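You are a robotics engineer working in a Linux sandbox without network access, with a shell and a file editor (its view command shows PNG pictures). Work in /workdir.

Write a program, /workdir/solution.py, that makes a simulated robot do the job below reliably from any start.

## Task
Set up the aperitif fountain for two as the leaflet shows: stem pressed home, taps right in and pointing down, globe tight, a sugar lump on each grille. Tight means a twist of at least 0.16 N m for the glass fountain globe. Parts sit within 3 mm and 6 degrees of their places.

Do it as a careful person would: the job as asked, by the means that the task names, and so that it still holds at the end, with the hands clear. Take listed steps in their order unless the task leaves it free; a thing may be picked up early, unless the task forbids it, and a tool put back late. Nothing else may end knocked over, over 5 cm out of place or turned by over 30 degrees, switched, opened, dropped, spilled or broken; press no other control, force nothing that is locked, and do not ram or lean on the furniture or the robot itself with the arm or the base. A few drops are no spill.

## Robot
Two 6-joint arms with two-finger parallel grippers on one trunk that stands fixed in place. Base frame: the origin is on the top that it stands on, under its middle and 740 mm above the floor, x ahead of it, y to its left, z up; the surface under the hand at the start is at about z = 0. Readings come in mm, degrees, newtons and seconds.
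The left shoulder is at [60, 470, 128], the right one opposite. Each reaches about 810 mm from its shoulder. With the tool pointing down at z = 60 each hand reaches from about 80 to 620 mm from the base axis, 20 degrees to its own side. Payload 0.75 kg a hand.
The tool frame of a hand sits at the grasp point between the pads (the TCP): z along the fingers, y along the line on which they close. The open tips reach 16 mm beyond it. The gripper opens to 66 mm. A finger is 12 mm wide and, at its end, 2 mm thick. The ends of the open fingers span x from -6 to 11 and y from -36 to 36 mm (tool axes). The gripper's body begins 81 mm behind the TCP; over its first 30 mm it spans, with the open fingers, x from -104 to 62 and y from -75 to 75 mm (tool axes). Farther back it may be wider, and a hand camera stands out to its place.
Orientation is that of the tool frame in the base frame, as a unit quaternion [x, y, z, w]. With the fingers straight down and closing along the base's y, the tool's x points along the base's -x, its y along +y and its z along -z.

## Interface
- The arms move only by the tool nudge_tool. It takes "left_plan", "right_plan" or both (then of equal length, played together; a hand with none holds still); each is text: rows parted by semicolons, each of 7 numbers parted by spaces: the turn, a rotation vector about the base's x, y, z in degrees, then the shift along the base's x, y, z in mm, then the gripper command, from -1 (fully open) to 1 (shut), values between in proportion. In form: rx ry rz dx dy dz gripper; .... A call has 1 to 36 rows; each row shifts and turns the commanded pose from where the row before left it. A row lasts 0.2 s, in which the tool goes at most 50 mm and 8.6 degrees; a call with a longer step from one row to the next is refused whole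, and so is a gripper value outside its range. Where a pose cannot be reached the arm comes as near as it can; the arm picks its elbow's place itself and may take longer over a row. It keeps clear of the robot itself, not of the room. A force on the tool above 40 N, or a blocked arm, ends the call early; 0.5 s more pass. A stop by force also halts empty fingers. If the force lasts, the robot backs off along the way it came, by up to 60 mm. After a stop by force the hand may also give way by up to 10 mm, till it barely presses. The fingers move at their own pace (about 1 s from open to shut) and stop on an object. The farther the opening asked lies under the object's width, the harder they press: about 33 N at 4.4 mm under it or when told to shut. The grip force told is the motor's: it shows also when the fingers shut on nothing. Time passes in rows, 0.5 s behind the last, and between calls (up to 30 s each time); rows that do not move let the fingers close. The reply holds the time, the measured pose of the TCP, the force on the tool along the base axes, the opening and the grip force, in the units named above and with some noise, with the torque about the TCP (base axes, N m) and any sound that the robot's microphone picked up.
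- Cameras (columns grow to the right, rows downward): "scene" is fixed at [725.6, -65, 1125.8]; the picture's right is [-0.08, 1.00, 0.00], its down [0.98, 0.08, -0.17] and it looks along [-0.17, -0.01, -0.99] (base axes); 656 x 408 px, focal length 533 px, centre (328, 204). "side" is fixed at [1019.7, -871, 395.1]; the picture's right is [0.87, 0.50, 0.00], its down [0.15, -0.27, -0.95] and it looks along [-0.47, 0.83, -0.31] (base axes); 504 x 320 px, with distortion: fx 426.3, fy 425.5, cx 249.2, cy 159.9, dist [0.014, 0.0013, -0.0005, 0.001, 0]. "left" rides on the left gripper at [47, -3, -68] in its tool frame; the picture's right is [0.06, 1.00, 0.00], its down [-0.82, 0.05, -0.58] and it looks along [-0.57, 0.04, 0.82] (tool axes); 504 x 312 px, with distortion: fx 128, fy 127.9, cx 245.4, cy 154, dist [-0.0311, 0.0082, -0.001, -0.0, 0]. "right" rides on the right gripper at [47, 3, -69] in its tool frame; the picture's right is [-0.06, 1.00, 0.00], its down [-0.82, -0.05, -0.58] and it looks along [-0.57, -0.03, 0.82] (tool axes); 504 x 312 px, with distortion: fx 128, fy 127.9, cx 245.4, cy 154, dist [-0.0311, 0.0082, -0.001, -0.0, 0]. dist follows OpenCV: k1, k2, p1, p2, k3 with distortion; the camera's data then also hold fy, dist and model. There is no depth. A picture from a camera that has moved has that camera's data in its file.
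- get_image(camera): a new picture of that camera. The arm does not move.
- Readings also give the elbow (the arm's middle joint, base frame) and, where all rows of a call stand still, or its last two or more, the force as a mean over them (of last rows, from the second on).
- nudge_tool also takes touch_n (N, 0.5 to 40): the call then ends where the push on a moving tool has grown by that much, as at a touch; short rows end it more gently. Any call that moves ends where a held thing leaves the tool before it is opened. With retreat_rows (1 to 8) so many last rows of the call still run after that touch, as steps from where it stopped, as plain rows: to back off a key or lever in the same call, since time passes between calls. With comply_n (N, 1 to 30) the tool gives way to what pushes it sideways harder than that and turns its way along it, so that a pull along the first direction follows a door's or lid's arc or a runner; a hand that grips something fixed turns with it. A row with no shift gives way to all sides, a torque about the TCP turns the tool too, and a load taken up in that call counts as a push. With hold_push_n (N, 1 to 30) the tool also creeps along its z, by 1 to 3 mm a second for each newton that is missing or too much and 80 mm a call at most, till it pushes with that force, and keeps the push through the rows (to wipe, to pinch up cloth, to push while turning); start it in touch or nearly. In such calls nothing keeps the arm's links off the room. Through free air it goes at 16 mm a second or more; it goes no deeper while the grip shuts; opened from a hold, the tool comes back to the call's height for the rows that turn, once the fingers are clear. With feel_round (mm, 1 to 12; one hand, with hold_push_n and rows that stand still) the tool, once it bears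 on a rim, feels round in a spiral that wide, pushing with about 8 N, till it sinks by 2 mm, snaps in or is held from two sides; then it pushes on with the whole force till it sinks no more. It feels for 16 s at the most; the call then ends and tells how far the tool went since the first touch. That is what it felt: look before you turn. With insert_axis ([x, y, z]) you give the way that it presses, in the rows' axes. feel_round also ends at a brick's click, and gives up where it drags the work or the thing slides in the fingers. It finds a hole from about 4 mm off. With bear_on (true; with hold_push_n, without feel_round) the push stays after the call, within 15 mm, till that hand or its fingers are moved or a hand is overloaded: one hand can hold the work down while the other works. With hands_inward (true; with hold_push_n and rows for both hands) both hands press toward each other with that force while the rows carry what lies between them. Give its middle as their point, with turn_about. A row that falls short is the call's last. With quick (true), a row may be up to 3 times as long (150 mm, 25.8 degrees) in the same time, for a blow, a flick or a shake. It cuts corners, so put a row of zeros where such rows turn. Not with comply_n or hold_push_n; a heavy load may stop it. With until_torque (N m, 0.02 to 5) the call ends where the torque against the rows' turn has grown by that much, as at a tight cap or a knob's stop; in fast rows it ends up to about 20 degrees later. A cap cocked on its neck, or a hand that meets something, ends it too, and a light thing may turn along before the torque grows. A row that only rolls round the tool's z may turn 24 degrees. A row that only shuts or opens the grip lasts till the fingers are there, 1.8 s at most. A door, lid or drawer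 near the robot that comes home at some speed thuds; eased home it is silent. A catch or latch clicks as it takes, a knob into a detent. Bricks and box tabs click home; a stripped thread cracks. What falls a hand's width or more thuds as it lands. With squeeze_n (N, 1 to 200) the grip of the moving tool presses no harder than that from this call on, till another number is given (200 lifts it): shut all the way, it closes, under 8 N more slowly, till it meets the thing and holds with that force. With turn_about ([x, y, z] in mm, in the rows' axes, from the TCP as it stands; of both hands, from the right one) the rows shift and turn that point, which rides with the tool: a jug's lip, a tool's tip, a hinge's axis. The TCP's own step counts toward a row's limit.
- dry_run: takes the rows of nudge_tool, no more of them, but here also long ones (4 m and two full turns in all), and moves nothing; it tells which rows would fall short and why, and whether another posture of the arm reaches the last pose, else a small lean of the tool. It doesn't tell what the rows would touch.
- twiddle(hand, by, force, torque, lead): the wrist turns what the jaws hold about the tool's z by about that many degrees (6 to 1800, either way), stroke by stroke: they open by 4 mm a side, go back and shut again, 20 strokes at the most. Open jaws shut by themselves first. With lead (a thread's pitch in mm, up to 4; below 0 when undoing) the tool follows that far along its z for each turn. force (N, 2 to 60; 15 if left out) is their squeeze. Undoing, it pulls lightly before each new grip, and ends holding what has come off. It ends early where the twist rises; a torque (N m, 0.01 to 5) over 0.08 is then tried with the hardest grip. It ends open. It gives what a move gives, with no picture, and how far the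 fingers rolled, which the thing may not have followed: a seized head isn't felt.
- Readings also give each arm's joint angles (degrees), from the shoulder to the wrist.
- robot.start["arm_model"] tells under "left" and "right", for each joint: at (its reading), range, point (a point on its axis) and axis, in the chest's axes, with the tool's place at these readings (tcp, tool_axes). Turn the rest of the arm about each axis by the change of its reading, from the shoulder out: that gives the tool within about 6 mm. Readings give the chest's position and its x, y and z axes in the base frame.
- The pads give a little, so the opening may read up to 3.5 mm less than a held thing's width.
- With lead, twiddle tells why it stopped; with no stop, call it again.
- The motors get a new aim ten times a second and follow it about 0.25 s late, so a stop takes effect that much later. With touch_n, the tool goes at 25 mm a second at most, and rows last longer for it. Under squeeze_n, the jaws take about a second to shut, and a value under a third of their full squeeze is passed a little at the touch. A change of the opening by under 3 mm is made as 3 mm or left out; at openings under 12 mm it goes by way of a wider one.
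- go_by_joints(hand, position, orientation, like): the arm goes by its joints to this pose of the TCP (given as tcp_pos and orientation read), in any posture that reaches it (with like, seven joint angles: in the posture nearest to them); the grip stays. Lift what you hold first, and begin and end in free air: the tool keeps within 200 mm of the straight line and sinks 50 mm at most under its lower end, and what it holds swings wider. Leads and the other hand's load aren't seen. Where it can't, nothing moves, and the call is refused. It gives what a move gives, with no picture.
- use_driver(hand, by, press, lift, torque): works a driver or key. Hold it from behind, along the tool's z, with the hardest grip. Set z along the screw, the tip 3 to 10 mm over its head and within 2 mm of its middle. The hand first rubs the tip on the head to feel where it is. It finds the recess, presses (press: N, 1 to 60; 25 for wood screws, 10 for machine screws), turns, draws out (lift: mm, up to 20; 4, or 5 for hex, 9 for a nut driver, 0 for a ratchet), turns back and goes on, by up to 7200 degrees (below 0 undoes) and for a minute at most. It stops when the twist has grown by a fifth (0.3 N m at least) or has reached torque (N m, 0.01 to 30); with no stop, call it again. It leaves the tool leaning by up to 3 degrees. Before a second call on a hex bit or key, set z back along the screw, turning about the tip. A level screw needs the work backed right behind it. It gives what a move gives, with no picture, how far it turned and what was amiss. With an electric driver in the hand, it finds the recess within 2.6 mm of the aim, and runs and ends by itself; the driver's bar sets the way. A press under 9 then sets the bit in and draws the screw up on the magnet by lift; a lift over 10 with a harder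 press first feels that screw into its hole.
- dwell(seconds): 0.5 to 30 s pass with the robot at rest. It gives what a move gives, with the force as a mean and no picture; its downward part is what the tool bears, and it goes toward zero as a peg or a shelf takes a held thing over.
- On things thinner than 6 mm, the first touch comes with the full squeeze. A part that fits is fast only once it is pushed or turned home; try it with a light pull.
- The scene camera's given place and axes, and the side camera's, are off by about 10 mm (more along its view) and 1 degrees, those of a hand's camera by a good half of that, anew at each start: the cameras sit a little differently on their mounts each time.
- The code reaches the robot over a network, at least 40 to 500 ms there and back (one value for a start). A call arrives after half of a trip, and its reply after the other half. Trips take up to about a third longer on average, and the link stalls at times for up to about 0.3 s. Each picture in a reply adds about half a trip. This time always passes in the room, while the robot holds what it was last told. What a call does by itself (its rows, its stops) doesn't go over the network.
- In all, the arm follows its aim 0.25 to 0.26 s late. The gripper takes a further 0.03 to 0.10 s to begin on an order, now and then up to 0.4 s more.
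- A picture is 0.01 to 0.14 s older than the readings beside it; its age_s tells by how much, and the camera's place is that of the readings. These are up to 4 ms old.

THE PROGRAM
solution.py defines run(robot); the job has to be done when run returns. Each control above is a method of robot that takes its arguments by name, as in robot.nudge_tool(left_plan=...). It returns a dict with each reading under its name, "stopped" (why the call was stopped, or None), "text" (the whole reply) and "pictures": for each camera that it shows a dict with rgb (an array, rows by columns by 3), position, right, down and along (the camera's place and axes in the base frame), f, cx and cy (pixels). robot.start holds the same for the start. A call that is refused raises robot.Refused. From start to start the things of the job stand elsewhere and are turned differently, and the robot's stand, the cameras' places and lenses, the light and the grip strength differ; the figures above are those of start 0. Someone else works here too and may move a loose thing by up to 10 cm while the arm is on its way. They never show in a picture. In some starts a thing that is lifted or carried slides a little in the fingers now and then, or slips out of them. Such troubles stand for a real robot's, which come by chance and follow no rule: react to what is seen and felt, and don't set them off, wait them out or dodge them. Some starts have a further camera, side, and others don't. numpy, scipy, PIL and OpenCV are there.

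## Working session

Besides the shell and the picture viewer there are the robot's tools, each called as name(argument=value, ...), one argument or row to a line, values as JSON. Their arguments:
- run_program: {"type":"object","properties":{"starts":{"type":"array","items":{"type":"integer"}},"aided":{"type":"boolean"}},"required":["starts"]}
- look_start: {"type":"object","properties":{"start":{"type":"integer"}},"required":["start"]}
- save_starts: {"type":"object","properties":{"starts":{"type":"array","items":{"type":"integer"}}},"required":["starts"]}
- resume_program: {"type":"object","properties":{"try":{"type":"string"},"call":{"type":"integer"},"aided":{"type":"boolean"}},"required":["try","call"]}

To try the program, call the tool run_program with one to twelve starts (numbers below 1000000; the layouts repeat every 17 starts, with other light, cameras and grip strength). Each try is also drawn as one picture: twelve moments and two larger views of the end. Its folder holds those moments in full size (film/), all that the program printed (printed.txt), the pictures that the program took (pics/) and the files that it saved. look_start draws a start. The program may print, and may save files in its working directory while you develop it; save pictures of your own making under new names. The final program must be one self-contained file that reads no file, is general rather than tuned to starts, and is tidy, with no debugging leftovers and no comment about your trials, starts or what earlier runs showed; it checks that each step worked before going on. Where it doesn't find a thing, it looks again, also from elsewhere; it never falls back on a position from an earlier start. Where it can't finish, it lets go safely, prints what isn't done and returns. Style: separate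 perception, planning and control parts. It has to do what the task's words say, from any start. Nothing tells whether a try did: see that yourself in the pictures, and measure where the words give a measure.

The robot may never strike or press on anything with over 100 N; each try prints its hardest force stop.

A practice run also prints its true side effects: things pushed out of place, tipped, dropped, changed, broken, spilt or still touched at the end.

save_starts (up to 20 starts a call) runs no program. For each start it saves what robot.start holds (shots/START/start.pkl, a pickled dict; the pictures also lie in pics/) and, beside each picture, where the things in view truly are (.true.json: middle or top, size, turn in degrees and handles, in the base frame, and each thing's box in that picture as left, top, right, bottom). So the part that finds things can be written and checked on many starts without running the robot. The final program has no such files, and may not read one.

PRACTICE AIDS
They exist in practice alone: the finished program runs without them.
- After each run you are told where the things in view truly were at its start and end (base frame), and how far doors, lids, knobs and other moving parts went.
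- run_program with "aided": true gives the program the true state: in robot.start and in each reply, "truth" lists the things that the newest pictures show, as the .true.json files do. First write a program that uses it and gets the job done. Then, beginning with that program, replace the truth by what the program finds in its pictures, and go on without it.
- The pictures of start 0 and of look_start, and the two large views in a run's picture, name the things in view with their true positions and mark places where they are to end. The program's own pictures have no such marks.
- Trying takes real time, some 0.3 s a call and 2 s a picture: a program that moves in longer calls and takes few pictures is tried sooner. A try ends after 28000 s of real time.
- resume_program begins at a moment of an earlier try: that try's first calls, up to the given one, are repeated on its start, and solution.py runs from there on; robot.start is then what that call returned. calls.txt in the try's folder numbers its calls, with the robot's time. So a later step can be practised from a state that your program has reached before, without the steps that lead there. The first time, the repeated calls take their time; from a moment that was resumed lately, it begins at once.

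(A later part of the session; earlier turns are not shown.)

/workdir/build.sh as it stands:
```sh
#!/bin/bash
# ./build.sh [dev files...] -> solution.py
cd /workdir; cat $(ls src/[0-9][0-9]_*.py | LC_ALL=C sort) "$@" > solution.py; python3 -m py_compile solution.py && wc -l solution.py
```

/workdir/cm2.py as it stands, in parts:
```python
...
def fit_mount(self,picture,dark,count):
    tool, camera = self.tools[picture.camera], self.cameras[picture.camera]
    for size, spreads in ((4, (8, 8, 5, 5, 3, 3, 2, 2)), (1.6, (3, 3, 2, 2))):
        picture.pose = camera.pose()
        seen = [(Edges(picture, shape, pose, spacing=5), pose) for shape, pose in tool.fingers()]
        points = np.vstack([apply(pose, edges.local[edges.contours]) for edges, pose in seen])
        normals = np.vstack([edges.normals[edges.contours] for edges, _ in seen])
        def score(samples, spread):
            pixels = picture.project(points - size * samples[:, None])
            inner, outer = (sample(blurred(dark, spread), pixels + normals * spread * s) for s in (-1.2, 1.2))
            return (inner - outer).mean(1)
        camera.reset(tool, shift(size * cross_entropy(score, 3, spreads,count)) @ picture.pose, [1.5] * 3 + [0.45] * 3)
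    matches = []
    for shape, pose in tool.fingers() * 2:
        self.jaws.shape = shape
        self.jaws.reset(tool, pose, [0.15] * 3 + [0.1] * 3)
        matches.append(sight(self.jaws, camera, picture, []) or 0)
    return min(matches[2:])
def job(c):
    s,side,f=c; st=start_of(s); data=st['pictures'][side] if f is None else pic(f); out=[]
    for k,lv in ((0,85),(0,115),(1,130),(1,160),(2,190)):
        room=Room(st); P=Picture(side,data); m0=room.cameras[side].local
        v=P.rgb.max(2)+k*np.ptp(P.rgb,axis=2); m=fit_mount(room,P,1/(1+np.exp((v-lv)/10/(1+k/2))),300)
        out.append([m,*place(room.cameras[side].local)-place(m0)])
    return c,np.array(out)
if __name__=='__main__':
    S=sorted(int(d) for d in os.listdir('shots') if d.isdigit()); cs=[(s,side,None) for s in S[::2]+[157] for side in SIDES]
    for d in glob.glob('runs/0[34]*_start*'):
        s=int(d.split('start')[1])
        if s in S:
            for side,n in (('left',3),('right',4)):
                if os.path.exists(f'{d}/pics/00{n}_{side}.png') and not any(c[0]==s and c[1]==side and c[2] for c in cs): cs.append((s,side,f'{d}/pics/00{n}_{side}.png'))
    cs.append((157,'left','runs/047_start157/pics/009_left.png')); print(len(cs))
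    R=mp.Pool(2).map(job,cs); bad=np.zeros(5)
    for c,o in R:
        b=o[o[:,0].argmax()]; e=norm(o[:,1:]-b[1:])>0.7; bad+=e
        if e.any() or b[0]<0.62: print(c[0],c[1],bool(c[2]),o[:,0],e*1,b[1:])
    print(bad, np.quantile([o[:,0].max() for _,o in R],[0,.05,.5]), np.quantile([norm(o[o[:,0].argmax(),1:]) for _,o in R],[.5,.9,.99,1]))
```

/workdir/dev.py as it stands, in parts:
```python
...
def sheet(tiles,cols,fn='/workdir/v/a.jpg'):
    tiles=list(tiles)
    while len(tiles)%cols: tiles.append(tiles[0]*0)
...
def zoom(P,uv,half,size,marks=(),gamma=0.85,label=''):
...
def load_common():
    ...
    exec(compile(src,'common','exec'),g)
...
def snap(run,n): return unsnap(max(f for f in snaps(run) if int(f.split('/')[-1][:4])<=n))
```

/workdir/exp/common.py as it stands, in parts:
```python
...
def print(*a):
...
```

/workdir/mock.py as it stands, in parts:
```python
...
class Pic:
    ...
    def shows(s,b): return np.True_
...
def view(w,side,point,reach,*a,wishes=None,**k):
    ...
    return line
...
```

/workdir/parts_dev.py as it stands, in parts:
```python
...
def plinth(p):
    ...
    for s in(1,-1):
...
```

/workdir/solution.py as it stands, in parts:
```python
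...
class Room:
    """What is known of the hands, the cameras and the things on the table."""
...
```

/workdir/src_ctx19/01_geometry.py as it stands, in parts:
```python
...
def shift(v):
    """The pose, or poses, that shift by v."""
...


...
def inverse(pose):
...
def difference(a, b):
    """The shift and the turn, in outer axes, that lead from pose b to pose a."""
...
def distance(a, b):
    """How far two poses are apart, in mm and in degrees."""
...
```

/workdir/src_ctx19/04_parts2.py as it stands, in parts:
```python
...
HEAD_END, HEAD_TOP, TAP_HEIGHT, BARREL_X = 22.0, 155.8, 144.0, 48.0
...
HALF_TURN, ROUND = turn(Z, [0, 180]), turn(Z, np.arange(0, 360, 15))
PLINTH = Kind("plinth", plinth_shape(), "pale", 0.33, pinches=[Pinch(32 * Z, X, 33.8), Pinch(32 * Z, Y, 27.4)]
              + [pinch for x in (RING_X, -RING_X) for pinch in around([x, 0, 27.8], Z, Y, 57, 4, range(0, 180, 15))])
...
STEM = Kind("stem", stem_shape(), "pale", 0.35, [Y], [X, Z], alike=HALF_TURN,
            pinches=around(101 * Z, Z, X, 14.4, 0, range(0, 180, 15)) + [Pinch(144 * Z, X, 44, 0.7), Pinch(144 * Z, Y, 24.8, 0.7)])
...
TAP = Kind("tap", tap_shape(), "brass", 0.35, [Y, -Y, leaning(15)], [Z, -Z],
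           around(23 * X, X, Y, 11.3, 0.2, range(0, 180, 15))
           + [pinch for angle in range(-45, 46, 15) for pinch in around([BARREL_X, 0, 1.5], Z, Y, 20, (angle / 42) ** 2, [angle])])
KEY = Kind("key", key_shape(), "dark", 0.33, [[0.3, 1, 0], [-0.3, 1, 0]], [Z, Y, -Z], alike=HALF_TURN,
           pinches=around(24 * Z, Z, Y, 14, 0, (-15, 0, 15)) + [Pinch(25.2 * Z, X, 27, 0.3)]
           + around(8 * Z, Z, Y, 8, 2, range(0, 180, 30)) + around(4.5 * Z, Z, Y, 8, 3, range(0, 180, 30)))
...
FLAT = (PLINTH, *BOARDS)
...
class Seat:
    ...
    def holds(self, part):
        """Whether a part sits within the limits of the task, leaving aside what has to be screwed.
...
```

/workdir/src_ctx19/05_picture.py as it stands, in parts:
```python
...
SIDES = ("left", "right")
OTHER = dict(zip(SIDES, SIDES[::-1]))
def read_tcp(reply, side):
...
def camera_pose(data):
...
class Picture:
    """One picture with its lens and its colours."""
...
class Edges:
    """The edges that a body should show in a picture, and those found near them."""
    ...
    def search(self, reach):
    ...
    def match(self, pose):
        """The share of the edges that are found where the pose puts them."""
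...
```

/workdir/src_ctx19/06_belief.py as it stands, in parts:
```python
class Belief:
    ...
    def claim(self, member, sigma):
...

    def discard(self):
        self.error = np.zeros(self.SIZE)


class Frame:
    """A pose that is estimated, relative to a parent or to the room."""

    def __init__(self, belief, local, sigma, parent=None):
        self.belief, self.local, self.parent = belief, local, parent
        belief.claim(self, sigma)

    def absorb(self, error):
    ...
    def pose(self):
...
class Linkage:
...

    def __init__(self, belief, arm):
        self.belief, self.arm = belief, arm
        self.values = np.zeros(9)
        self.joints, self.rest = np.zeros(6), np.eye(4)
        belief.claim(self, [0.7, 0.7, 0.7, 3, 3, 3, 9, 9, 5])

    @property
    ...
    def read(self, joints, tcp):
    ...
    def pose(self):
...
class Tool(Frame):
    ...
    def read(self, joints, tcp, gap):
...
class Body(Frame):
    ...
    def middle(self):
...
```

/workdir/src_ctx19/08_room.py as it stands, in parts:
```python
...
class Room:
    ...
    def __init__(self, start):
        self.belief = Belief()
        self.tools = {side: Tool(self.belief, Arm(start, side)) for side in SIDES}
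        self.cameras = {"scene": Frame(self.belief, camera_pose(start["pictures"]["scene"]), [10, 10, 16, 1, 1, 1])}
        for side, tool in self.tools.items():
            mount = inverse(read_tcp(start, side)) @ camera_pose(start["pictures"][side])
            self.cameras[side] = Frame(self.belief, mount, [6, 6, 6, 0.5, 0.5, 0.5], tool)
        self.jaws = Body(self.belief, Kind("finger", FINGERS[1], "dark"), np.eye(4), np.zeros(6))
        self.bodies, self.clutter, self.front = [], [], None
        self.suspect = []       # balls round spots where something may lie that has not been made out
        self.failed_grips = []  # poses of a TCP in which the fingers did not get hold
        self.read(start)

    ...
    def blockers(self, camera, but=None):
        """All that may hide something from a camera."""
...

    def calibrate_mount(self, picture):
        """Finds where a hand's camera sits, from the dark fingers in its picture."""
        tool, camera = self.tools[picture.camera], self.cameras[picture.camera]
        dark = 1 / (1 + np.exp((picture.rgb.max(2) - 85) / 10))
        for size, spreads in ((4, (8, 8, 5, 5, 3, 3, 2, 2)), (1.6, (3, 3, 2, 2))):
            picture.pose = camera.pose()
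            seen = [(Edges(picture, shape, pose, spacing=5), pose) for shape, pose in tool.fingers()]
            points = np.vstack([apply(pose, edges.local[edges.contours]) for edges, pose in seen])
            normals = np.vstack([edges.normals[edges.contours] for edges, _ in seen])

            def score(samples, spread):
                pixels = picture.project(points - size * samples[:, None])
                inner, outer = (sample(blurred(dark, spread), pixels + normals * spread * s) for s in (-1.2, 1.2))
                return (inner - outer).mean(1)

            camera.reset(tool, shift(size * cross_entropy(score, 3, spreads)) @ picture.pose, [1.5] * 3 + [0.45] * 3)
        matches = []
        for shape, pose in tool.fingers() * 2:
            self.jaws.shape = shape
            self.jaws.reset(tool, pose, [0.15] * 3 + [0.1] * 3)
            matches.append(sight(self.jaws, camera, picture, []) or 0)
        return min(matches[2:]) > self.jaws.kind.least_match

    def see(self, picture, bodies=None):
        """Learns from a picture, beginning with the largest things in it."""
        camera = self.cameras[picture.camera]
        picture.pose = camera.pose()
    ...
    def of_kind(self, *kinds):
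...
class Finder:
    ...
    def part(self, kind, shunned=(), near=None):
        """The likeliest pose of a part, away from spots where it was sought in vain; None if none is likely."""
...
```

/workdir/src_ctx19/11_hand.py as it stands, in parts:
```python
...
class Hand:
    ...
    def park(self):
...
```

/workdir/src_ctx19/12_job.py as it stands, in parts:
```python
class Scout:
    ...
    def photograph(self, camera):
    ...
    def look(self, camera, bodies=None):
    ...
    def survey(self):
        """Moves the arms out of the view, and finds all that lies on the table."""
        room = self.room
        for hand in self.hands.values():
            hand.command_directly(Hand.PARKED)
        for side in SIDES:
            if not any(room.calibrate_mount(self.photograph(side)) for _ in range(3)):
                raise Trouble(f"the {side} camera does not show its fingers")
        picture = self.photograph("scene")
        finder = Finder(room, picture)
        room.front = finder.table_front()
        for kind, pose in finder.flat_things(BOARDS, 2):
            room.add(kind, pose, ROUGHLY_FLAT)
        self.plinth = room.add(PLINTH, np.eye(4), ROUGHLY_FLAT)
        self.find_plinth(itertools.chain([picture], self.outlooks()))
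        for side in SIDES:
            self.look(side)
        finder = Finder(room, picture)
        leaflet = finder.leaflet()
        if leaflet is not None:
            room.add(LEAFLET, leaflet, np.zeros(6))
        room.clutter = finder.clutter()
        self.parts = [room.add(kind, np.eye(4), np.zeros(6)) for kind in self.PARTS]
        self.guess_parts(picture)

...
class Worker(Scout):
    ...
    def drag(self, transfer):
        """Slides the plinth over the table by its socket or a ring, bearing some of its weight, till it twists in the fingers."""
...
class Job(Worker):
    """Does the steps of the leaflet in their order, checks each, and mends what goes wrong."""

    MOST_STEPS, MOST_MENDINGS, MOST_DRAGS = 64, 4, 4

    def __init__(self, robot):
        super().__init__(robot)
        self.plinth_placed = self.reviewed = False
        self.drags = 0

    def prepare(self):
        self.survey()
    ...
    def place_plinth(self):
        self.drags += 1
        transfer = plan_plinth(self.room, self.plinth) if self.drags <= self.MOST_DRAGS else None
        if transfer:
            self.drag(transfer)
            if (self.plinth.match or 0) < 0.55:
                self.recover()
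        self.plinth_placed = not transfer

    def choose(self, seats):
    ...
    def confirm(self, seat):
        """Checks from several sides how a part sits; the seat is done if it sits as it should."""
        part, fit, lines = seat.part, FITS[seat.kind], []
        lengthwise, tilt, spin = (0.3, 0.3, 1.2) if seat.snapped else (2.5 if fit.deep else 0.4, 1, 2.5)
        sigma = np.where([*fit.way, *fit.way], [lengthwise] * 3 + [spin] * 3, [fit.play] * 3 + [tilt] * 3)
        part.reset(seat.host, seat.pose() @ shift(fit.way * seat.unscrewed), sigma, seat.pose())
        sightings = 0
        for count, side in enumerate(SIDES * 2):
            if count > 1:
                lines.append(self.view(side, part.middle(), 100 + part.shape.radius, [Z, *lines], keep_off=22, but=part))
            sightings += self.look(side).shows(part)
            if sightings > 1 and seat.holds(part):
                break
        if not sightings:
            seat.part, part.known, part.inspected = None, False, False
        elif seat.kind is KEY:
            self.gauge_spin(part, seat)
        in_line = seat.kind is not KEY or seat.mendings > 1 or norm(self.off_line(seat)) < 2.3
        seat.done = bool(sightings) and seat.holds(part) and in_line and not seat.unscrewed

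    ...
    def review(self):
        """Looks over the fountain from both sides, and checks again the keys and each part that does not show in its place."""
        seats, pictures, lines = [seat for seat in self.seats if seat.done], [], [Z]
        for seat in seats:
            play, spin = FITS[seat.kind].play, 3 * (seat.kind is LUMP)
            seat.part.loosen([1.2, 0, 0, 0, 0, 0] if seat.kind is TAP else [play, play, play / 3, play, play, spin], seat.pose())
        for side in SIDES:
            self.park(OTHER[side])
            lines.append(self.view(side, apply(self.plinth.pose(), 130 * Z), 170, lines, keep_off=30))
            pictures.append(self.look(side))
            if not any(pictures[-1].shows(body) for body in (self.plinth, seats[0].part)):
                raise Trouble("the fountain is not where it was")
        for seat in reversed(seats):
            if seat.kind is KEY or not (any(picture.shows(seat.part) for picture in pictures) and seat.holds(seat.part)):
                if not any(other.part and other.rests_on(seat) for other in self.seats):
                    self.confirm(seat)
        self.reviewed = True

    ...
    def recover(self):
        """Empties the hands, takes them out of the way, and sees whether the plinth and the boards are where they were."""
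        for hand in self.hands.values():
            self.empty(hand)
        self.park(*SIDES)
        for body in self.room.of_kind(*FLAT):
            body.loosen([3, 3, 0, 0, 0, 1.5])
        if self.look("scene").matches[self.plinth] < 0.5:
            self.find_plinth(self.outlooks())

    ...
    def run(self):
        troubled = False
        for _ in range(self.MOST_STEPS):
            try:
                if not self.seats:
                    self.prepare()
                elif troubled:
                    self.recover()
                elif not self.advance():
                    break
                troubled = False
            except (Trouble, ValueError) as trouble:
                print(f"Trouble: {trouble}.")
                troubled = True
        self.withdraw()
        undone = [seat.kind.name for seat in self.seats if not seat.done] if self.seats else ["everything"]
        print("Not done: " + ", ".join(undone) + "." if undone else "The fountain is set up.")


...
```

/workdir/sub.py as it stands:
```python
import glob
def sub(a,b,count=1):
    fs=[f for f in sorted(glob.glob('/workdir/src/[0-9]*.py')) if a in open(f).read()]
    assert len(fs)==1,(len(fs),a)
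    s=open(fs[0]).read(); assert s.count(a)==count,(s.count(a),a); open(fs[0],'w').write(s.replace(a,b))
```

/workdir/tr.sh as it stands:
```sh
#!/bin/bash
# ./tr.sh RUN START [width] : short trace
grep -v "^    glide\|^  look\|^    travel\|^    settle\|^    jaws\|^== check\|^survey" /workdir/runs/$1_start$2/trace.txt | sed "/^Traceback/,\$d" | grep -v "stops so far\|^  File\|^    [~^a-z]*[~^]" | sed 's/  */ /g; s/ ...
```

```bash
cd /workdir && export OMP_NUM_THREADS=1 && cat > e1.py <<'E'
from sub import sub
sub('''    def calibrate_mount(self, picture):
        """Finds where a hand's camera sits, from the dark fingers in its picture."""
        tool, camera = self.tools[picture.camera], self.cameras[picture.camera]
        dark = 1 / (1 + np.exp((picture.rgb.max(2) - 85) / 10))
        for size,''','''    def calibrate_mount(self, picture):
        """Finds where a hand's camera sits, from the fingers in its picture; tells whether they were made out."""
        level = max((100, 130, 160), key=lambda level: self._fit_mount(picture, level))
        return self._fit_mount(picture, level) > 0.55

    def _fit_mount(self, picture, level):
        """Lays the fingers over what is darker and greyer than some level; gives the share of their edges that match."""
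        tool, camera = self.tools[picture.camera], self.cameras[picture.camera]
        dark = 1 / (1 + np.exp((picture.rgb.max(2) + np.ptp(picture.rgb, axis=2) - level) / 15))
        camera.local = self.given_mounts[picture.camera]
        for size,''')
sub('''        return min(matches[2:]) > self.jaws.kind.least_match

    def see(self, picture, bodies=None):
        """Learns from a picture, beginning with the largest things in it."""
        camera''','''        return min(matches[2:])

    def see(self, picture, bodies=None):
        """Learns from a picture. If it disagrees with the belief, tries whether less trust in the arm explains it better."""
        self._learn(picture, bodies)
        agreement = self._agreement(picture) if picture.camera in SIDES and not bodies else 1
        if agreement < 0.45:
            state, matches = self.belief.state(), dict(picture.matches)
            self.tools[picture.camera].parent.loosen(0.6)
            self.loosen_flats()
            self._learn(picture)
            if self._agreement(picture) < max(agreement + 0.12, 0.45):
                self.belief.restore(state)
                picture.pose, picture.matches = self.cameras[picture.camera].pose(), matches

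    def loosen_flats(self):
        for body in self.of_kind(*FLAT):
            body.loosen([3, 3, 0, 0, 0, 1.5])

    def _agreement(self, picture):
        """The share of the edges of the plinth and the boards that a picture shows where they are believed to be."""
        seen = [(Edges(picture, body.shape, body.pose(), self.blockers(picture.camera, body)), body) for body in self.of_kind(*FLAT) if body.known]
        count = sum(edges.count for edges, _ in seen)
        return sum(edges.count * edges.search(2).match(body.pose()) for edges, body in seen if edges.count) / count if count > 100 else 1

    def _learn(self, picture, bodies=None):
        """Fits the things in a picture, beginning with the largest."""
        camera''')
sub('''        for side, tool in self.tools.items():
            mount = inverse(read_tcp(start, side)) @ camera_pose(start["pictures"][side])
            self.cameras[side] = Frame(self.belief, mount, [6, 6, 6, 0.5, 0.5, 0.5], tool)
''','''        self.given_mounts = {side: inverse(read_tcp(start, side)) @ camera_pose(start["pictures"][side]) for side in SIDES}
        for side, tool in self.tools.items():
            self.cameras[side] = Frame(self.belief, self.given_mounts[side], [6, 6, 6, 0.5, 0.5, 0.5], tool)
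''')
sub('''    def discard(self):
        self.error = np.zeros(self.SIZE)
''','''    def discard(self):
        self.error = np.zeros(self.SIZE)

    def state(self):
        return self.covariance.copy(), [dict(vars(member)) for member in self.members]

    def restore(self, state):
        self.covariance, fields = state
        for member, saved in zip(self.members, fields):
            vars(member).update(saved)
''')
sub('''    def __init__(self, belief, arm):
        self.belief, self.arm = belief, arm
        self.values = np.zeros(9)
        self.joints, self.rest = np.zeros(6), np.eye(4)
        belief.claim(self, [0.7, 0.7, 0.7, 3, 3, 3, 9, 9, 5])
''','''    UNKNOWN = np.array([0.7, 0.7, 0.7, 3, 3, 3, 9, 9, 5])

    def __init__(self, belief, arm):
        self.belief, self.arm = belief, arm
        self.values = np.zeros(9)
        self.joints, self.rest = np.zeros(6), np.eye(4)
        belief.claim(self, self.UNKNOWN)

    def loosen(self, share):
        self.belief.covariance[self.slot, self.slot] += np.diag(np.square(share * self.UNKNOWN))
''')
sub('''        for body in self.room.of_kind(*FLAT):
            body.loosen([3, 3, 0, 0, 0, 1.5])
        if self.look("scene")''','''        self.room.loosen_flats()
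        if self.look("scene")''')
sub('''            if not any(room.calibrate_mount(self.photograph(side)) for _ in range(3)):
''','''            pictures = self.photograph(side), Picture(side, self.robot.start["pictures"][side])
            if not any(room.calibrate_mount(picture) for picture in pictures):
''')
E
python3 e1.py && cat > rr.py <<'E'
# re-registration on recorded snapshots
exec(open('/workdir/dev.py').read()); load_common()
import re,multiprocessing as mp
def job(c):
    run,n=c; room,P,truth=snap(run,n); P.rgb=P.rgb.astype(np.float32); t=time.time()
    P.pose=room.cameras[P.camera].pose(); p0=P.pose; pl=room.of_kind(PLINTH)[0]; r0=inverse(pl.pose())@p0
    a=room._agreement(P)
    if a>=0.45: return c,a,None
    room.see(P); b=room._agreement(P)
    im=zoom(P,(252,156),252,(504,312),[(Edges(P,x.shape,x.pose(),room.blockers(P.camera,x)).pixels,(0,255,0)) for x in room.bodies if x.known and x.kind in (*FLAT,STEM)],label=f'{run[:3]}.{run[9:]} {n} {a:.2f}>{b:.2f}')
    return c,a,b,distance(inverse(pl.pose())@P.pose,r0),time.time()-t,im
if __name__=='__main__':
    cs=[('047_start152',n) for n in (9,11,19,21,64,92,145,147,149,151,167,190,201,204,217)]
    for d in sorted(glob.glob('runs/047_start*')):
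        if d[-3:]=='152': continue
        for l in open(d+'/trace.txt'):
            m=re.match(r'\s+look (\d+) (left|right) (.*)',l)
            if m:
                v=[float(x) for k,x in re.findall(r'(board|plinth):([\d.]+)',m[3])]
                if v and np.mean(v)<0.42: cs.append((d[5:],int(m[1])))
    print(len(cs)); R=mp.Pool(2).map(job,cs); T=[]
    for r in R:
        if r[2] is not None:
            print(r[0][0][9:],r[0][1],'%.2f>%.2f'%r[1:3],np.round(r[3],1),'%.0fs'%r[4])
            if r[2]>r[1]+0.1: T.append(r[5])
    sheet(T[:12],3)
E
time python3 rr.py
```

```text
69
152 9 0.18>0.38 [17.2  2.6] 0s
152 11 0.27>0.27 [0.4 0.1] 0s
152 19 0.17>0.63 [19.9  1.4] 1s
152 21 0.34>0.57 [14.5  0.9] 1s
152 64 0.19>0.61 [10.5  3. ] 0s
152 92 0.26>0.56 [11.2  2. ] 0s
152 145 0.15>0.65 [12.7  1.6] 0s
152 147 0.13>0.70 [10.7  2. ] 0s
152 149 0.24>0.49 [8.9 0.7] 0s
152 151 0.14>0.66 [13.  3.] 1s
152 167 0.10>0.58 [8.4 2.8] 1s
152 190 0.07>0.65 [15.7  1.9] 1s
152 201 0.16>0.70 [10.5  2.4] 1s
152 204 0.34>0.70 [8.2 1.7] 1s
152 217 0.39>0.71 [8.  1.4] 1s
149 101 0.21>0.25 [0.3 0.1] 1s
149 331 0.22>0.48 [12.4  2.1] 1s
149 341 0.26>0.57 [2.3 0.1] 0s
149 343 0.44>0.48 [0.9 0.3] 0s
149 345 0.20>0.49 [3.  0.4] 0s
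149 351 0.36>0.47 [1.1 0.2] 0s
149 365 0.32>0.38 [1.9 0.3] 0s
150 77 0.30>0.56 [1.  0.4] 0s
151 195 0.43>0.63 [0.4 0.1] 0s
151 500 0.37>0.46 [0.9 0.3] 0s
151 567 0.30>0.43 [0.8 0.1] 1s
153 9 0.09>0.15 [3.6 0.3] 1s
154 824 0.24>0.29 [1.4 0.1] 1s
154 826 0.30>0.30 [1.3 0.2] 1s
154 829 0.31>0.42 [0.3 0.1] 1s
154 832 0.34>0.42 [0.5 0.2] 1s
154 840 0.35>0.42 [0.7 0.2] 1s
154 849 0.42>0.49 [1.2 0. ] 0s
155 7 0.22>0.61 [11.6  2.2] 0s
155 579 0.41>0.49 [1.  0.1] 0s
156 27 0.31>0.64 [1.1 0.5] 0s
156 148 0.28>0.56 [3.9 0.2] 0s
156 477 0.45>0.45 [0. 0.] 0s
156 629 0.42>0.44 [0.4 0.1] 1s
156 632 0.37>0.38 [0.3 0.1] 1s
156 635 0.38>0.39 [0.2 0.1] 1s
156 644 0.45>0.44 [0.6 0.1] 1s
159 140 0.31>0.49 [0.6 0.5] 0s
159 244 0.39>0.37 [1.1 0.4] 1s
159 248 0.40>0.41 [0.3 0.1] 1s
159 261 0.41>0.42 [0.1 0.1] 1s
159 272 0.25>0.51 [9.5 1. ] 1s
159 290 0.41>0.40 [0.1 0. ] 1s
159 302 0.41>0.41 [0.3 0.1] 1s
159 309 0.43>0.42 [0. 0.] 1s
159 357 0.41>0.43 [0.6 0.2] 1s
159 535 0.27>0.29 [0.9 0.2] 1s
159 626 0.37>0.57 [1.3 0.3] 0s
159 632 0.34>0.33 [0. 0.] 1s
159 661 0.43>0.44 [0.1 0.1] 1s
160 215 0.32>0.52 [0.8 0.2] 0s
160 221 0.43>0.54 [0.7 0.1] 0s
real	0m19.016s
user	0m33.764s
sys	0m0.578s
```

```bash
cd /workdir && export OMP_NUM_THREADS=1 && cat > rr2.py <<'E'
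exec(open('/workdir/rr.py').read().split("if __name__")[0])
T=[]
for c in (('047_start149',331),('047_start155',7),('047_start159',272),('047_start156',148),('047_start149',345),('047_start149',341)):
    room,P,truth=snap(*c); P.rgb=P.rgb.astype(np.float32); P.pose=room.cameras[P.camera].pose()
    T.append(zoom(P,(252,156),252,(504,312),[(Edges(P,x.shape,x.pose(),room.blockers(P.camera,x)).pixels,(0,255,0)) for x in room.bodies if x.known and x.kind in (*FLAT,STEM)]))
    T.append(job(c)[5])
sheet(T,4)
E
python3 rr2.py
```

```text
(no output)
```

View /workdir/v/a.jpg

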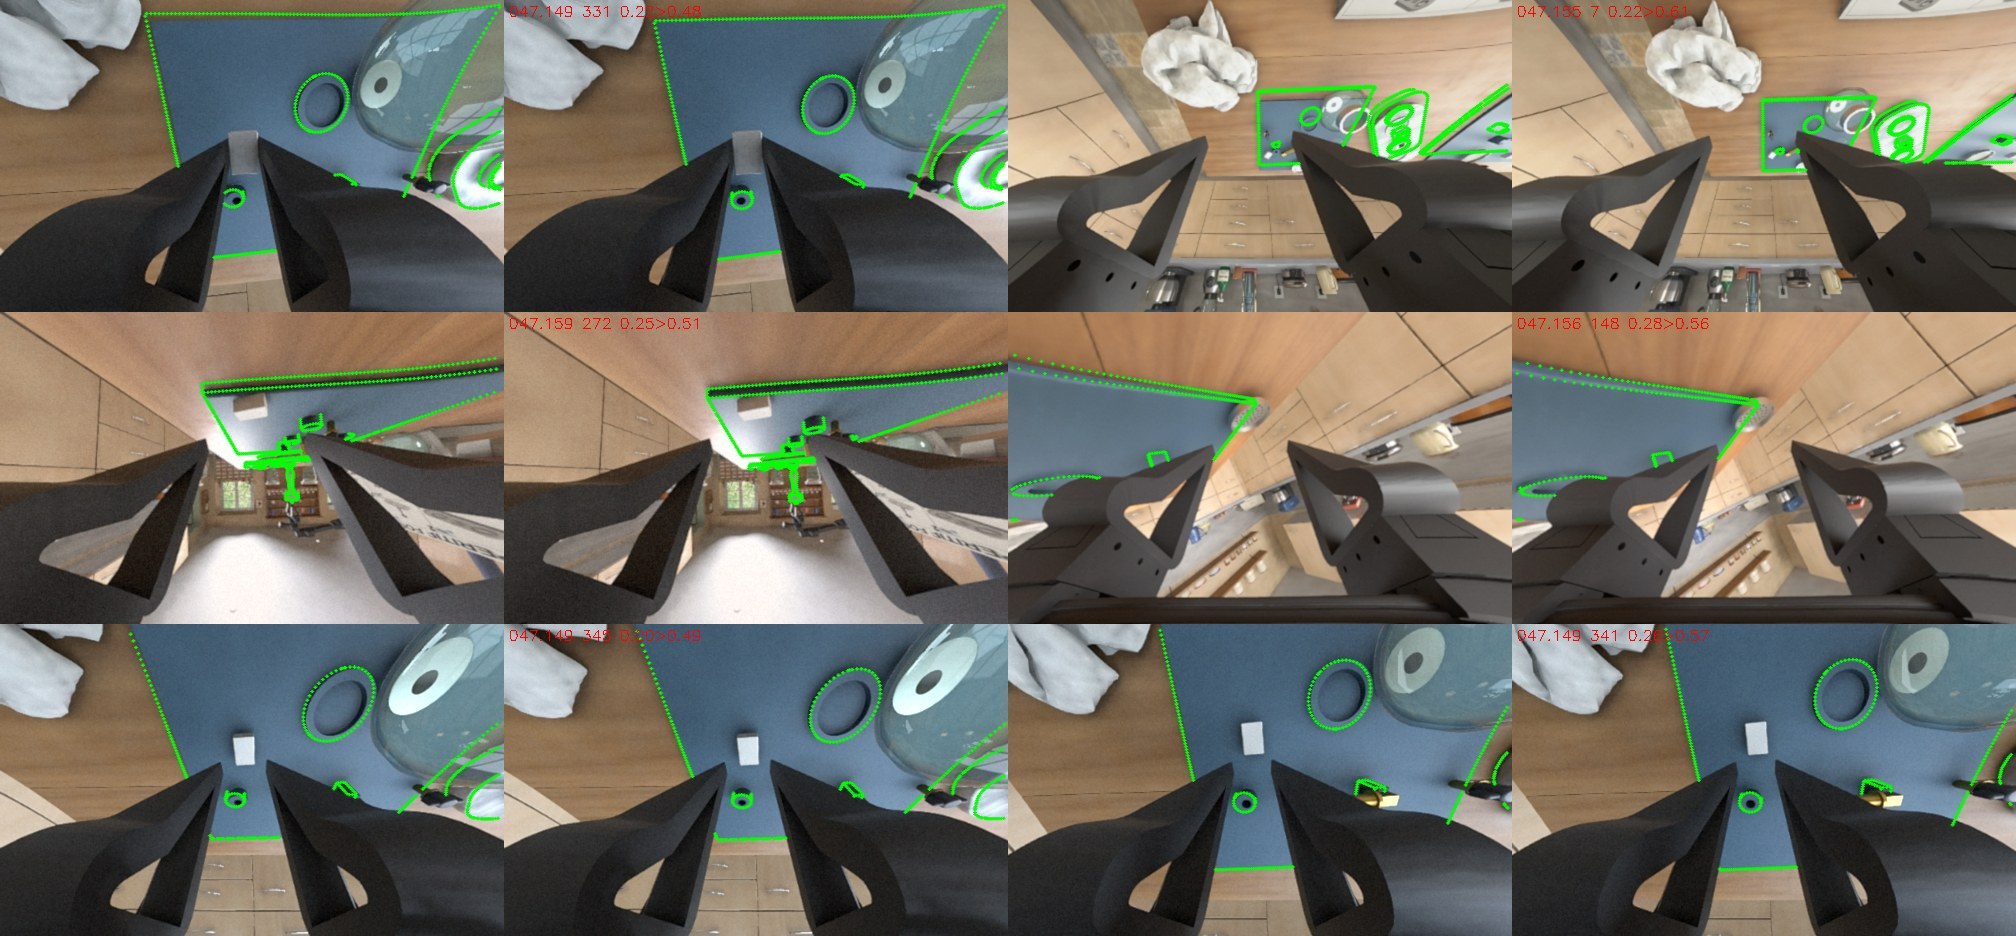

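```bash
cd /workdir && sed -n '/^def plan_view/,/^def /p' src/09_space.py; sed -n '/^class Seat/,$p' src/04_parts2.py | head -70; for s in 150 151 154 158 149; do echo "== $s"; grep -B3 -A1 "Trouble" runs/047_start$s/trace.txt | cut -c1-200 | grep -v "glide\|travel\|checkpoint"; done
```

```text
def plan_view(room, side, point, reach, earlier=(), keep_off=12, but=None, wishes=None):
    """The best posture to see a point from, and its line of sight: unlike earlier ones, or else like one of some wishes."""
    space = Space(room, side)
    blockers = [(shape, inverse(at)) for shape, at in room.blockers(side, but)]
    around_it = point + 14 * np.vstack([np.eye(3), -np.eye(3), np.zeros((2, 3))])
    best = (np.inf, None, None)
    for more in range(0, 150, 30):
        if more / 25 > best[0]:
            break
        joints, sights = space.views(point, reach + more, keep_off)
        costs = space.strain(joints) + norm(joints - space.joints) / 200 + more / 25
        if wishes is None:
            costs += angle_between(sights, -Z) / (45 if len(earlier) else 25)
        else:
            costs += np.square(angle_between(sights[:, None], wishes).min(1) / 11)
        if but is not None and but.shape.glassy:
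            costs += 2 * (angle_between(sights, -Z) > 58)
        for line in earlier:
            costs += 6 * np.square(sights @ unit(line)) ** 2
        for i in np.argsort(costs)[:30]:
            if costs[i] < best[0]:
                eye, near = point - sights[i] * (reach + more), around_it - sights[i] * 24
                hidden = np.any([shape.hides(apply(at, eye), apply(at, near)) for shape, at in blockers], 0)
                best = min(best, (costs[i] + 6 * hidden.mean(), joints[i], sights[i]), key=lambda view: view[0])
    return best[1:]
class Seat:
    """A place for a kind of part on the thing that takes it."""
    kind: Kind
    host: object
    local: np.ndarray
    unscrewed: float = 0    # how much of the way is still to be screwed
    part: object = None     # the part that is in it
    snapped: bool = False   # whether that has been heard to snap in
    done: bool = False      # whether it has been seen to sit right
    mendings: int = 0       # how often it had to be put right

    def pose(self):
        return self.host.pose() @ self.local

    def way(self):
        """The direction out of it."""
        return self.pose()[:3, :3] @ FITS[self.kind].way

    def turns(self, sweep, step):
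        """Turns about it, clockwise and in steps, up to some angle."""
        return turn_about(place(self.pose()), self.way(), -np.arange(0, sweep + 1.0, step))

    def offset(self, part):
        """Where the tip of a part is from its place, in the seat's axes."""
        tip = FITS[self.kind].tip
        return apply(inverse(self.pose()) @ part.pose(), tip) - tip

    def height(self, part):
        """How far a part still has to go in."""
        return self.offset(part) @ FITS[self.kind].way

    def aside(self, part):
        return self.offset(part) - self.height(part) * FITS[self.kind].way

    def holds(self, part):
        """Whether a part sits within the limits of the task, leaving aside what has to be screwed.

        Till it has been put right twice, it has to be well within them, and to have snapped in if it is made to.
        """
        strict = self.mendings < 3
        if strict and FITS[self.kind].snaps and not self.snapped:
            return False
        share = 1 if not strict else 0.9 if self.done else 0.76
        off = distance(part.pose(), self.pose())[1] if self.kind.alike is not ROUND else angle_between(part.pose()[:3, 2], self.way())
        return norm(self.aside(part)) < 3 * share and self.height(part) - self.unscrewed < 2 * share and off < 6 * share ** 1.3

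    def rests_on(self, other):
        """Whether its part stands on that of another seat."""
        return self.host is other.host and norm((place(self.local) - place(other.local))[:2]) < 1 and self.local[2, 3] > other.local[2, 3]

    def holding(self, part, height, aside=0):
        """The TCP that holds a part, as it lies in the fingers, at some height before its place."""
        return self.pose() @ shift(FITS[self.kind].way * height + aside) @ inverse(part.local)


# The leaflet's steps in their order: the part, the kind of thing that takes it, and its places on each of those.
STEPS = ((STEM, PLINTH, [shift(20.3 * Z)]),
         (GLASS, PLINTH, shift([[RING_X, 0, SLAB], [-RING_X, 0, SLAB]])),
         (GRILLE, PLINTH, shift([[RING_X, 0, 94.5], [-RING_X, 0, 94.5]])),
         (LUMP, PLINTH, shift([[RING_X, 0, 110], [-RING_X, 0, 110]])),
         (TAP, STEM, HALF_TURN @ shift([HEAD_END, 0, TAP_HEIGHT])),
         (KEY, TAP, [shift([BARREL_X, 0, -3.2])]),
         (GLOBE, STEM, [shift(HEAD_TOP * Z)]))
== 150
  look 690 left board:0.59 board:0.60 plinth:0.68 grille:0.54 stem:0.56 globe:0.58 tap:0.58 tap:0.70 lump:0.43 key:0.37 key:0.42 (1.2s)
  look 691 right board:0.67 plinth:0.76 grille:0.50 stem:0.66 tap:0.53 tap:0.56 glass:0.39 key:0.66 key:0.14 (1.2s)
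  REFIT 691 key [ 4.5  0.3 -2.   0.2 18.8 -0.8]
!!!! Trouble: the key has turned in the fingers.
== 151
  look 536 right board:0.59 board:0.78 grille:0.68 grille:0.51 stem:0.59 tap:0.65 tap:0.58 lump:0.31 key:0.46 (1.3s)
  look 537 left board:0.64 plinth:0.82 grille:0.62 stem:0.53 globe:0.43 tap:0.63 tap:0.61 glass:0.43 key:0.21 (2.0s)
  REFIT 537 key [ -3.5   0.1   2.4  -0.2 -18.   -0.1]
!!!! Trouble: the key has turned in the fingers.
== 154
  look 574 right board:0.75 board:0.78 plinth:0.70 grille:0.55 stem:0.59 globe:0.48 tap:0.88 lump:0.69 key:0.40 (2.0s)
  look 575 left board:0.53 plinth:0.60 grille:0.65 grille:0.44 stem:0.62 globe:0.40 tap:0.58 tap:0.56 glass:0.19 lump:0.73 lump:0.84 key:0.31 (1.3s)
  REFIT 575 key [ 1.4  0.1  0.   1.3 14.2 -0.6]
!!!! Trouble: the key has turned in the fingers.
--
stroke 808 [0.08 0.06 0.06 0.12 0.09] gap 53.80 h 14.74 [450.0, -62.0, 234.0] -105.00 [450.0, -61.0, 19.0] 154.00
    jaws 810 (62.8,) gap 62.70 grip 0.00
!!!! Trouble: the right hand cannot reach that far.
== 158
  look 20 right board:0.70 plinth:0.59 stem:0.35 (1.7s)
  # 21 ['stopped in row 9 (right hand): the held thing left the tool; the commanded pose is now the measured one']
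!!!! Trouble: a thing slipped out of the fingers.
--
lifted 733 globe [  4.2   4.5   6.8 -40.9  41.5  -0.1] 0.71 [272.0, -162.0, 48.0] 159.00 46 est [ 264.69 -148.84   49.26] 119.93 46.47
  look 735 right board:0.93 globe:0.77 (0.8s)
!!!! Trouble: the globe has turned in the fingers.
== 149
  look 479 right board:0.45 board:0.62 plinth:0.45 grille:0.39 stem:0.53 globe:0.70 tap:0.32 tap:0.22 (1.5s)
    jaws 480 (np.float64(23.3),) gap 23.70 grip 0.40
!!!! Trouble: the fingers did not get hold of the tap as planned.
```

```bash
cd /workdir && for s in 150 151 154; do echo "== $s"; ./tr.sh 047 $s 150 | grep -v "slow" | grep -B9 -A9 "key has turned"; done
```

```text
== 150
 pressed 660 left 8.63 push 8 
home 660 [ 0.56 1.48 6.13 -0.15 0.11 0.05] False
 measured 663 [526, 89, 187] -107 17 est [523.04 87.98 181.59] 72.92 2.11
 measured 667 [529, 90, 198] -106 17 est [526.27 89.1 193.08] 73.52 1.57
 pressed 674 left -1.09 push 1.50 
 pressed 684 left 9.33 push 8 
home 684 [ 0.57 1.57 6.84 -0.31 -0.16 0. ] False
 measured 687 [527, 89, 187] -107 19 est [523.33 88.1 181.91] 71.68 1.71
 REFIT 691 key [ 4.5 0.3 -2. 0.2 18.8 -0.8]
!!!! Trouble: the key has turned in the fingers.
 pressed 703 left 3 push 1.50 
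put down 706 [440, 387, 48] 0 3 est [441.19 386.5 20.22] -0.14 0.21
 fit 713 key True 0.53 [441, 385, 23] 1 0 est [441.83 386.68 22.26] -176.85 1.78
choose key left cost 0.38 width 27 tilt 50.70 xup -0.77
lifted 721 key [ 0.1 1.4 1.9 -0.5 -0.5 0.1] 0.45 [441, 385, 67] 1 1 est [441.62 382.99 65.84] 1.99 0.96
 measured 728 [526, 90, 198] 72 4 est [524.86 88.41 197.87] 73.59 2.21
 measured 733 [527, 88, 195] 72 5 est [525.25 86.93 194.57] 73.48 1.09
 pressed 741 left -0.22 push 0 
 pressed 755 left 0.60 push 8 
== 151
CONFIRM 495 tap True [0.8 0. 0.2 0.6 1.5 0.9] [475, -55, 159] -88 2 plinth [473, -13, 19] 94.00
 fit 500 key True 0.53 [613, -408, 23] -122 0 est [ 618.14 -404.47 22.05] 60.78 0.56
 fit 505 key True 0.58 [652, 398, 23] -1 0 est [651.97 401.02 22.11] 1.29 3.85
choose key right cost 0.51 width 27 tilt 40.69 xup -0.65
lifted 514 key [-0.2 1.4 0.5 -2.3 -0.2 -0.1] 0.54 [614, -407, 69] -122 1 est [ 619.79 -405.62 68.47] -119.61 2.89
 measured 522 [476, -84, 200] -90 11 est [475.43 -83.72 198.68] -88.85 4.40
 measured 526 [478, -84, 195] -89 16 est [476.85 -83.31 193.93] -87.43 2.00
 pressed 533 left 2.18 push 3 
 REFIT 537 key [ -3.5 0.1 2.4 -0.2 -18. -0.1]
!!!! Trouble: the key has turned in the fingers.
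 pressed 550 left 5.39 push 1.50 
put down 553 [348, -99, 39] 18 3 est [351.34 -97.19 14.58] 19.87 0.38
 fit 559 key False None [349, -98, 15] 18 0 est [349.87 -97.19 14.6 ] 19.83 0.39
 fit 563 key True 0.46 [349, -98, 15] 18 0 est [349.61 -96.04 13.4 ] 17.26 1.97
choose key right cost 0.36 width 27 tilt 51.07 xup -0.78
lifted 572 key [-0.1 -0.1 0.3 1.4 -1. 0.3] 0.54 [350, -98, 56] 17 1 est [348.82 -95.3 54.8 ] 17.41 1.69
 measured 579 [473, -85, 200] -87 4 est [474.28 -82.83 199.38] -86.18 1.70
 measured 583 [476, -85, 196] -87 5 est [477.39 -82.8 195.25] -86.02 3.12
 pressed 593 left -0.90 push 1.50 
== 154
home 537 [-0.46 -0.76 0.47 0.04 -0.08 -0.34] False
 measured 540 [488, -79, 160] -26 0 est [481.02 -76.94 160.5 ] -25.21 0.12
inside 540 [-0.09 -0.3 0.19 -0.17 -0.19 -0.13]
CONFIRM 545 tap True [ 0.2 0.3 0.5 -0.6 1.9 -0. ] [488, -79, 159] -25 2 plinth [450, -61, 19] 154.00
 fit 551 key True 0.50 [409, -442, 23] -176 0 est [ 402.46 -439.55 21.35] 1.93 3.43
 fit 556 key True 0.57 [588, 367, 23] -85 0 est [579.57 370.75 23.07] 92.40 1.09
choose key right cost 0.33 width 27 tilt 49.64 xup 0.76
lifted 567 key [ 0.2 0.6 -0.2 0.5 1.3 -0.4] 0.43 [409, -442, 69] -176 0 est [ 403.18 -441.03 67.82] 3.37 1.10
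 REFIT 575 key [ 1.4 0.1 0. 1.3 14.2 -0.6]
!!!! Trouble: the key has turned in the fingers.
 pressed 587 left 6.34 push 1.50 
put down 590 [322, -332, 43] 180 15 est [ 316.3 -331.95 15.69] -179.97 15.39
 fit 596 key True 0.50 [322, -317, 8] -178 96 est [ 317.01 -315.39 8.65] -178.38 94.21
choose key left cost 1.18 width 14 tilt 61.44 xup -0.88
lifted 610 key [ 0.7 -0.2 0.6 1.4 -1.2 -2.4] 0.49 [585, 366, 64] -86 1 est [577.63 368.05 64.84] 95.58 0.89
 measured 617 [384, -31, 199] -28 3 est [376.23 -28.06 198.96] 153.64 0.94
 measured 620 [386, -31, 193] -28 2 est [378.35 -28.74 193.06] 152.95 2.42
 pressed 628 left 4.41 push 3 
 measured 632 [380, -31, 194] -23 4 est [372.24 -28.49 194.14] 151.51 0.27
```

```bash
cd /workdir && export OMP_NUM_THREADS=1 && cat > e2.py <<'E'
from sub import sub
sub('''        if transfer:
            self.drag(transfer)
''','''        if transfer:
            self.park(OTHER[transfer.side])
            self.view(transfer.side, self.plinth.middle(), 170)
            self.look(transfer.side)
            self.drag(transfer)
''')
sub('''        for count, side in enumerate(SIDES * 2):
            if count > 1:
                lines.append(self.view(side, part.middle(), 100 + part.shape.radius, [Z, *lines], keep_off=22, but=part))
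            sightings += self.look(side).shows(part)
            if sightings > 1 and seat.holds(part):
                break
''','''        for count, side in enumerate(SIDES * 3):
            if count > 1:
                lines.append(self.view(side, part.middle(), 100 + part.shape.radius, [Z, *lines[-2:]], keep_off=22, but=part))
            if count > 1 and not sightings:     # it may sit farther off, as may the tap that bears a key
                body = seat.host if seat.kind is KEY else part
                body.loosen([1.2] * 3 + [1.5] * 3, shift(body.middle()))
            sightings += self.look(side).shows(part)
            if sightings > 1 and seat.holds(part) or sightings and count > 2:
                break
''')
sub('''[1.2, 0, 0, 0, 0, 0] if seat.kind is TAP''','''[1.2, 0, 0, 0, 0.5, 1.5] if seat.kind is TAP''')
sub('''        troubled = False
        for _ in range(self.MOST_STEPS):
''','''        troubles, troubled = [], False
        for _ in range(self.MOST_STEPS):
''')
sub('''                print(f"Trouble: {trouble}.")
                troubled = True
''','''                print(f"Trouble: {trouble}.")
                troubles.append(str(trouble))
                troubled = True
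                if troubles[-self.MOST_REPEATS:].count(str(trouble)) == self.MOST_REPEATS:
                    break
''')
sub('''MOST_STEPS, MOST_MENDINGS, MOST_DRAGS = 64, 4, 4''','''MOST_STEPS, MOST_REPEATS, MOST_MENDINGS, MOST_DRAGS = 72, 5, 4, 4''')
E
python3 e2.py; cat > t1.py <<'E'
exec(open('/workdir/dev.py').read()); load_common()
for n in (1598,1869,1873,1877,1879):
  for times in (1,2):
    room,P,truth=snap('047_start152',n); P.rgb=P.rgb.astype(np.float32)
    keys=[k for k in room.of_kind(KEY) if k.known]; key=min(keys,key=lambda k:k.middle()[0]); tap=key.parent
    for _ in range(times): tap.loosen([1.2]*3+[1.5]*3,shift(tap.middle()))
    p0=key.middle(); room.see(P); print(n,times,P.matches[tap].__round__(2),P.matches[key].__round__(2),key.middle()-p0,difference(tap.local,HALF_TURN[0]@shift([HEAD_END,0,TAP_HEIGHT])).round(1),difference(tap.local,HALF_TURN[1]@shift([HEAD_END,0,TAP_HEIGHT])).round(1))
E
python3 t1.py; (python3 mock.py "[16]" | tail -5) & (python3 mock.py "[4]" | tail -5); wait
```

```text
1598 1 0.49 0.18 [-0.23 -3.02 -1.  ] [ 0.8  0.6 -0.5  4.8 -0.3 -0.6] [ 44.8   0.6  -0.5  -0.5  -7.5 179.2]
1598 2 0.51 0.32 [-0.61 -4.29 -1.1 ] [ 0.8  1.3 -0.3  3.4  0.2 -0.2] [ 44.8   1.3  -0.3   0.2  -5.3 179.7]
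1869 1 0.56 0.31 [ 0.05  1.04 -1.79] [ 0.3 -2.3 -0.3  1.3  0.1 -5. ] [ 44.3  -2.3  -0.3   0.2  -2.  175. ]
1869 2 0.57 0.29 [ 0.38  1.56 -1.81] [ 0.1 -3.1 -0.1  1.2  0.4 -4.9] [ 44.1  -3.1  -0.1   0.6  -1.8 175.1]
1873 1 0.48 0.33 [-2.5  -2.23 -2.08] [ 1.3 -0.  -0.7  2.5  0.3 -1.5] [ 45.3  -0.   -0.7   0.5  -3.8 178.5]
1873 2 0.36 0.31 [-1.39  0.25 -2.68] [ 1.   0.6 -0.9  0.9  0.7 -5.9] [ 45.    0.6  -0.9   1.1  -1.4 174.1]
1877 1 0.33 0.51 [-5.04 -2.09 -0.48] [ 3.4  0.2  0.4 -0.8 -0.2 -3.2] [ 47.4   0.2   0.4  -0.4   1.2 176.8]
1877 2 0.38 0.51 [-5.3  -2.92 -0.71] [ 3.1 -1.4  0.9  1.   0.9  0.1] [  47.1   -1.4    0.9   -1.4    1.6 -179.9]
1879 1 0.36 0.55 [-4.06 -5.85 -1.51] [ 0.   0.3  3.7 -1.4  1.1 -0.7] [ 44.    0.3   3.7   1.8   2.1 179.2]
1879 2 0.54 0.59 [-4.56 -5.15 -2.13] [ 2.   1.   1.2 -1.9  3.1 -1.2] [ 46.    1.    1.2   4.9   2.9 178.7]
The fountain is set up.
4 pli:r0.1 ste:l0.6 gla:l0.0 gla:r0.0 gri:r0.6 gri:l0.6 lum:r1.6 lum:l2.2 tap:r0.1 tap:l0.4 key:r1.2 gauge r4/30/91 r4/45/91 key:l2.4 gauge l3/36/91 l4/45/91 gauge l3/36/91 l4/45/91 gauge r4/30/91 r4/45/91 glo:r0.1 gauge l3/36/91 l4/45/91 gauge r4/30/91 r4/45/91 452 57s
  at ['run', 'g', 'advance', 'place_plinth', 'g', 'g', 'drag', 'g', 'glide', 'postures'] [array([  0., -20., 100.,   0.,  90.,   0.]), array([  43.,   39.,   91.,  147.,   11., -151.])]
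Trouble: the right hand cannot reach that far.
The fountain is set up.
16 pli:r0.4 pli:r0.1 ste:l6.4D ste:r1.6 gla:l0.0 gla:r0.0 gri:r0.6 gri:l0.6 lum:l1.6 lum:r4.3D lum:r2.0 tap:l0.0 tap:r0.7 key:l1.1 gauge l3/36/90 l10/36/90 key:r2.0 gauge r7/30/91 r1/45/91 gauge l3/36/90 l10/36/90 gauge r7/36/91 r1/45/91 glo:r0.0 gauge l3/36/90 l10/36/90 gauge r10/30/91 r7/51/91 472 75s
```

```bash
cd /workdir
./build.sh exp/common.py && ls -la solution.py && cat exp/resume.txt 2>/dev/null
```

```text
3108 solution.py
-rw-r--r-- 1 agent agent 160841 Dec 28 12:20 solution.py
/workdir/runs/044_start145/ck/0826_next.pkl
```

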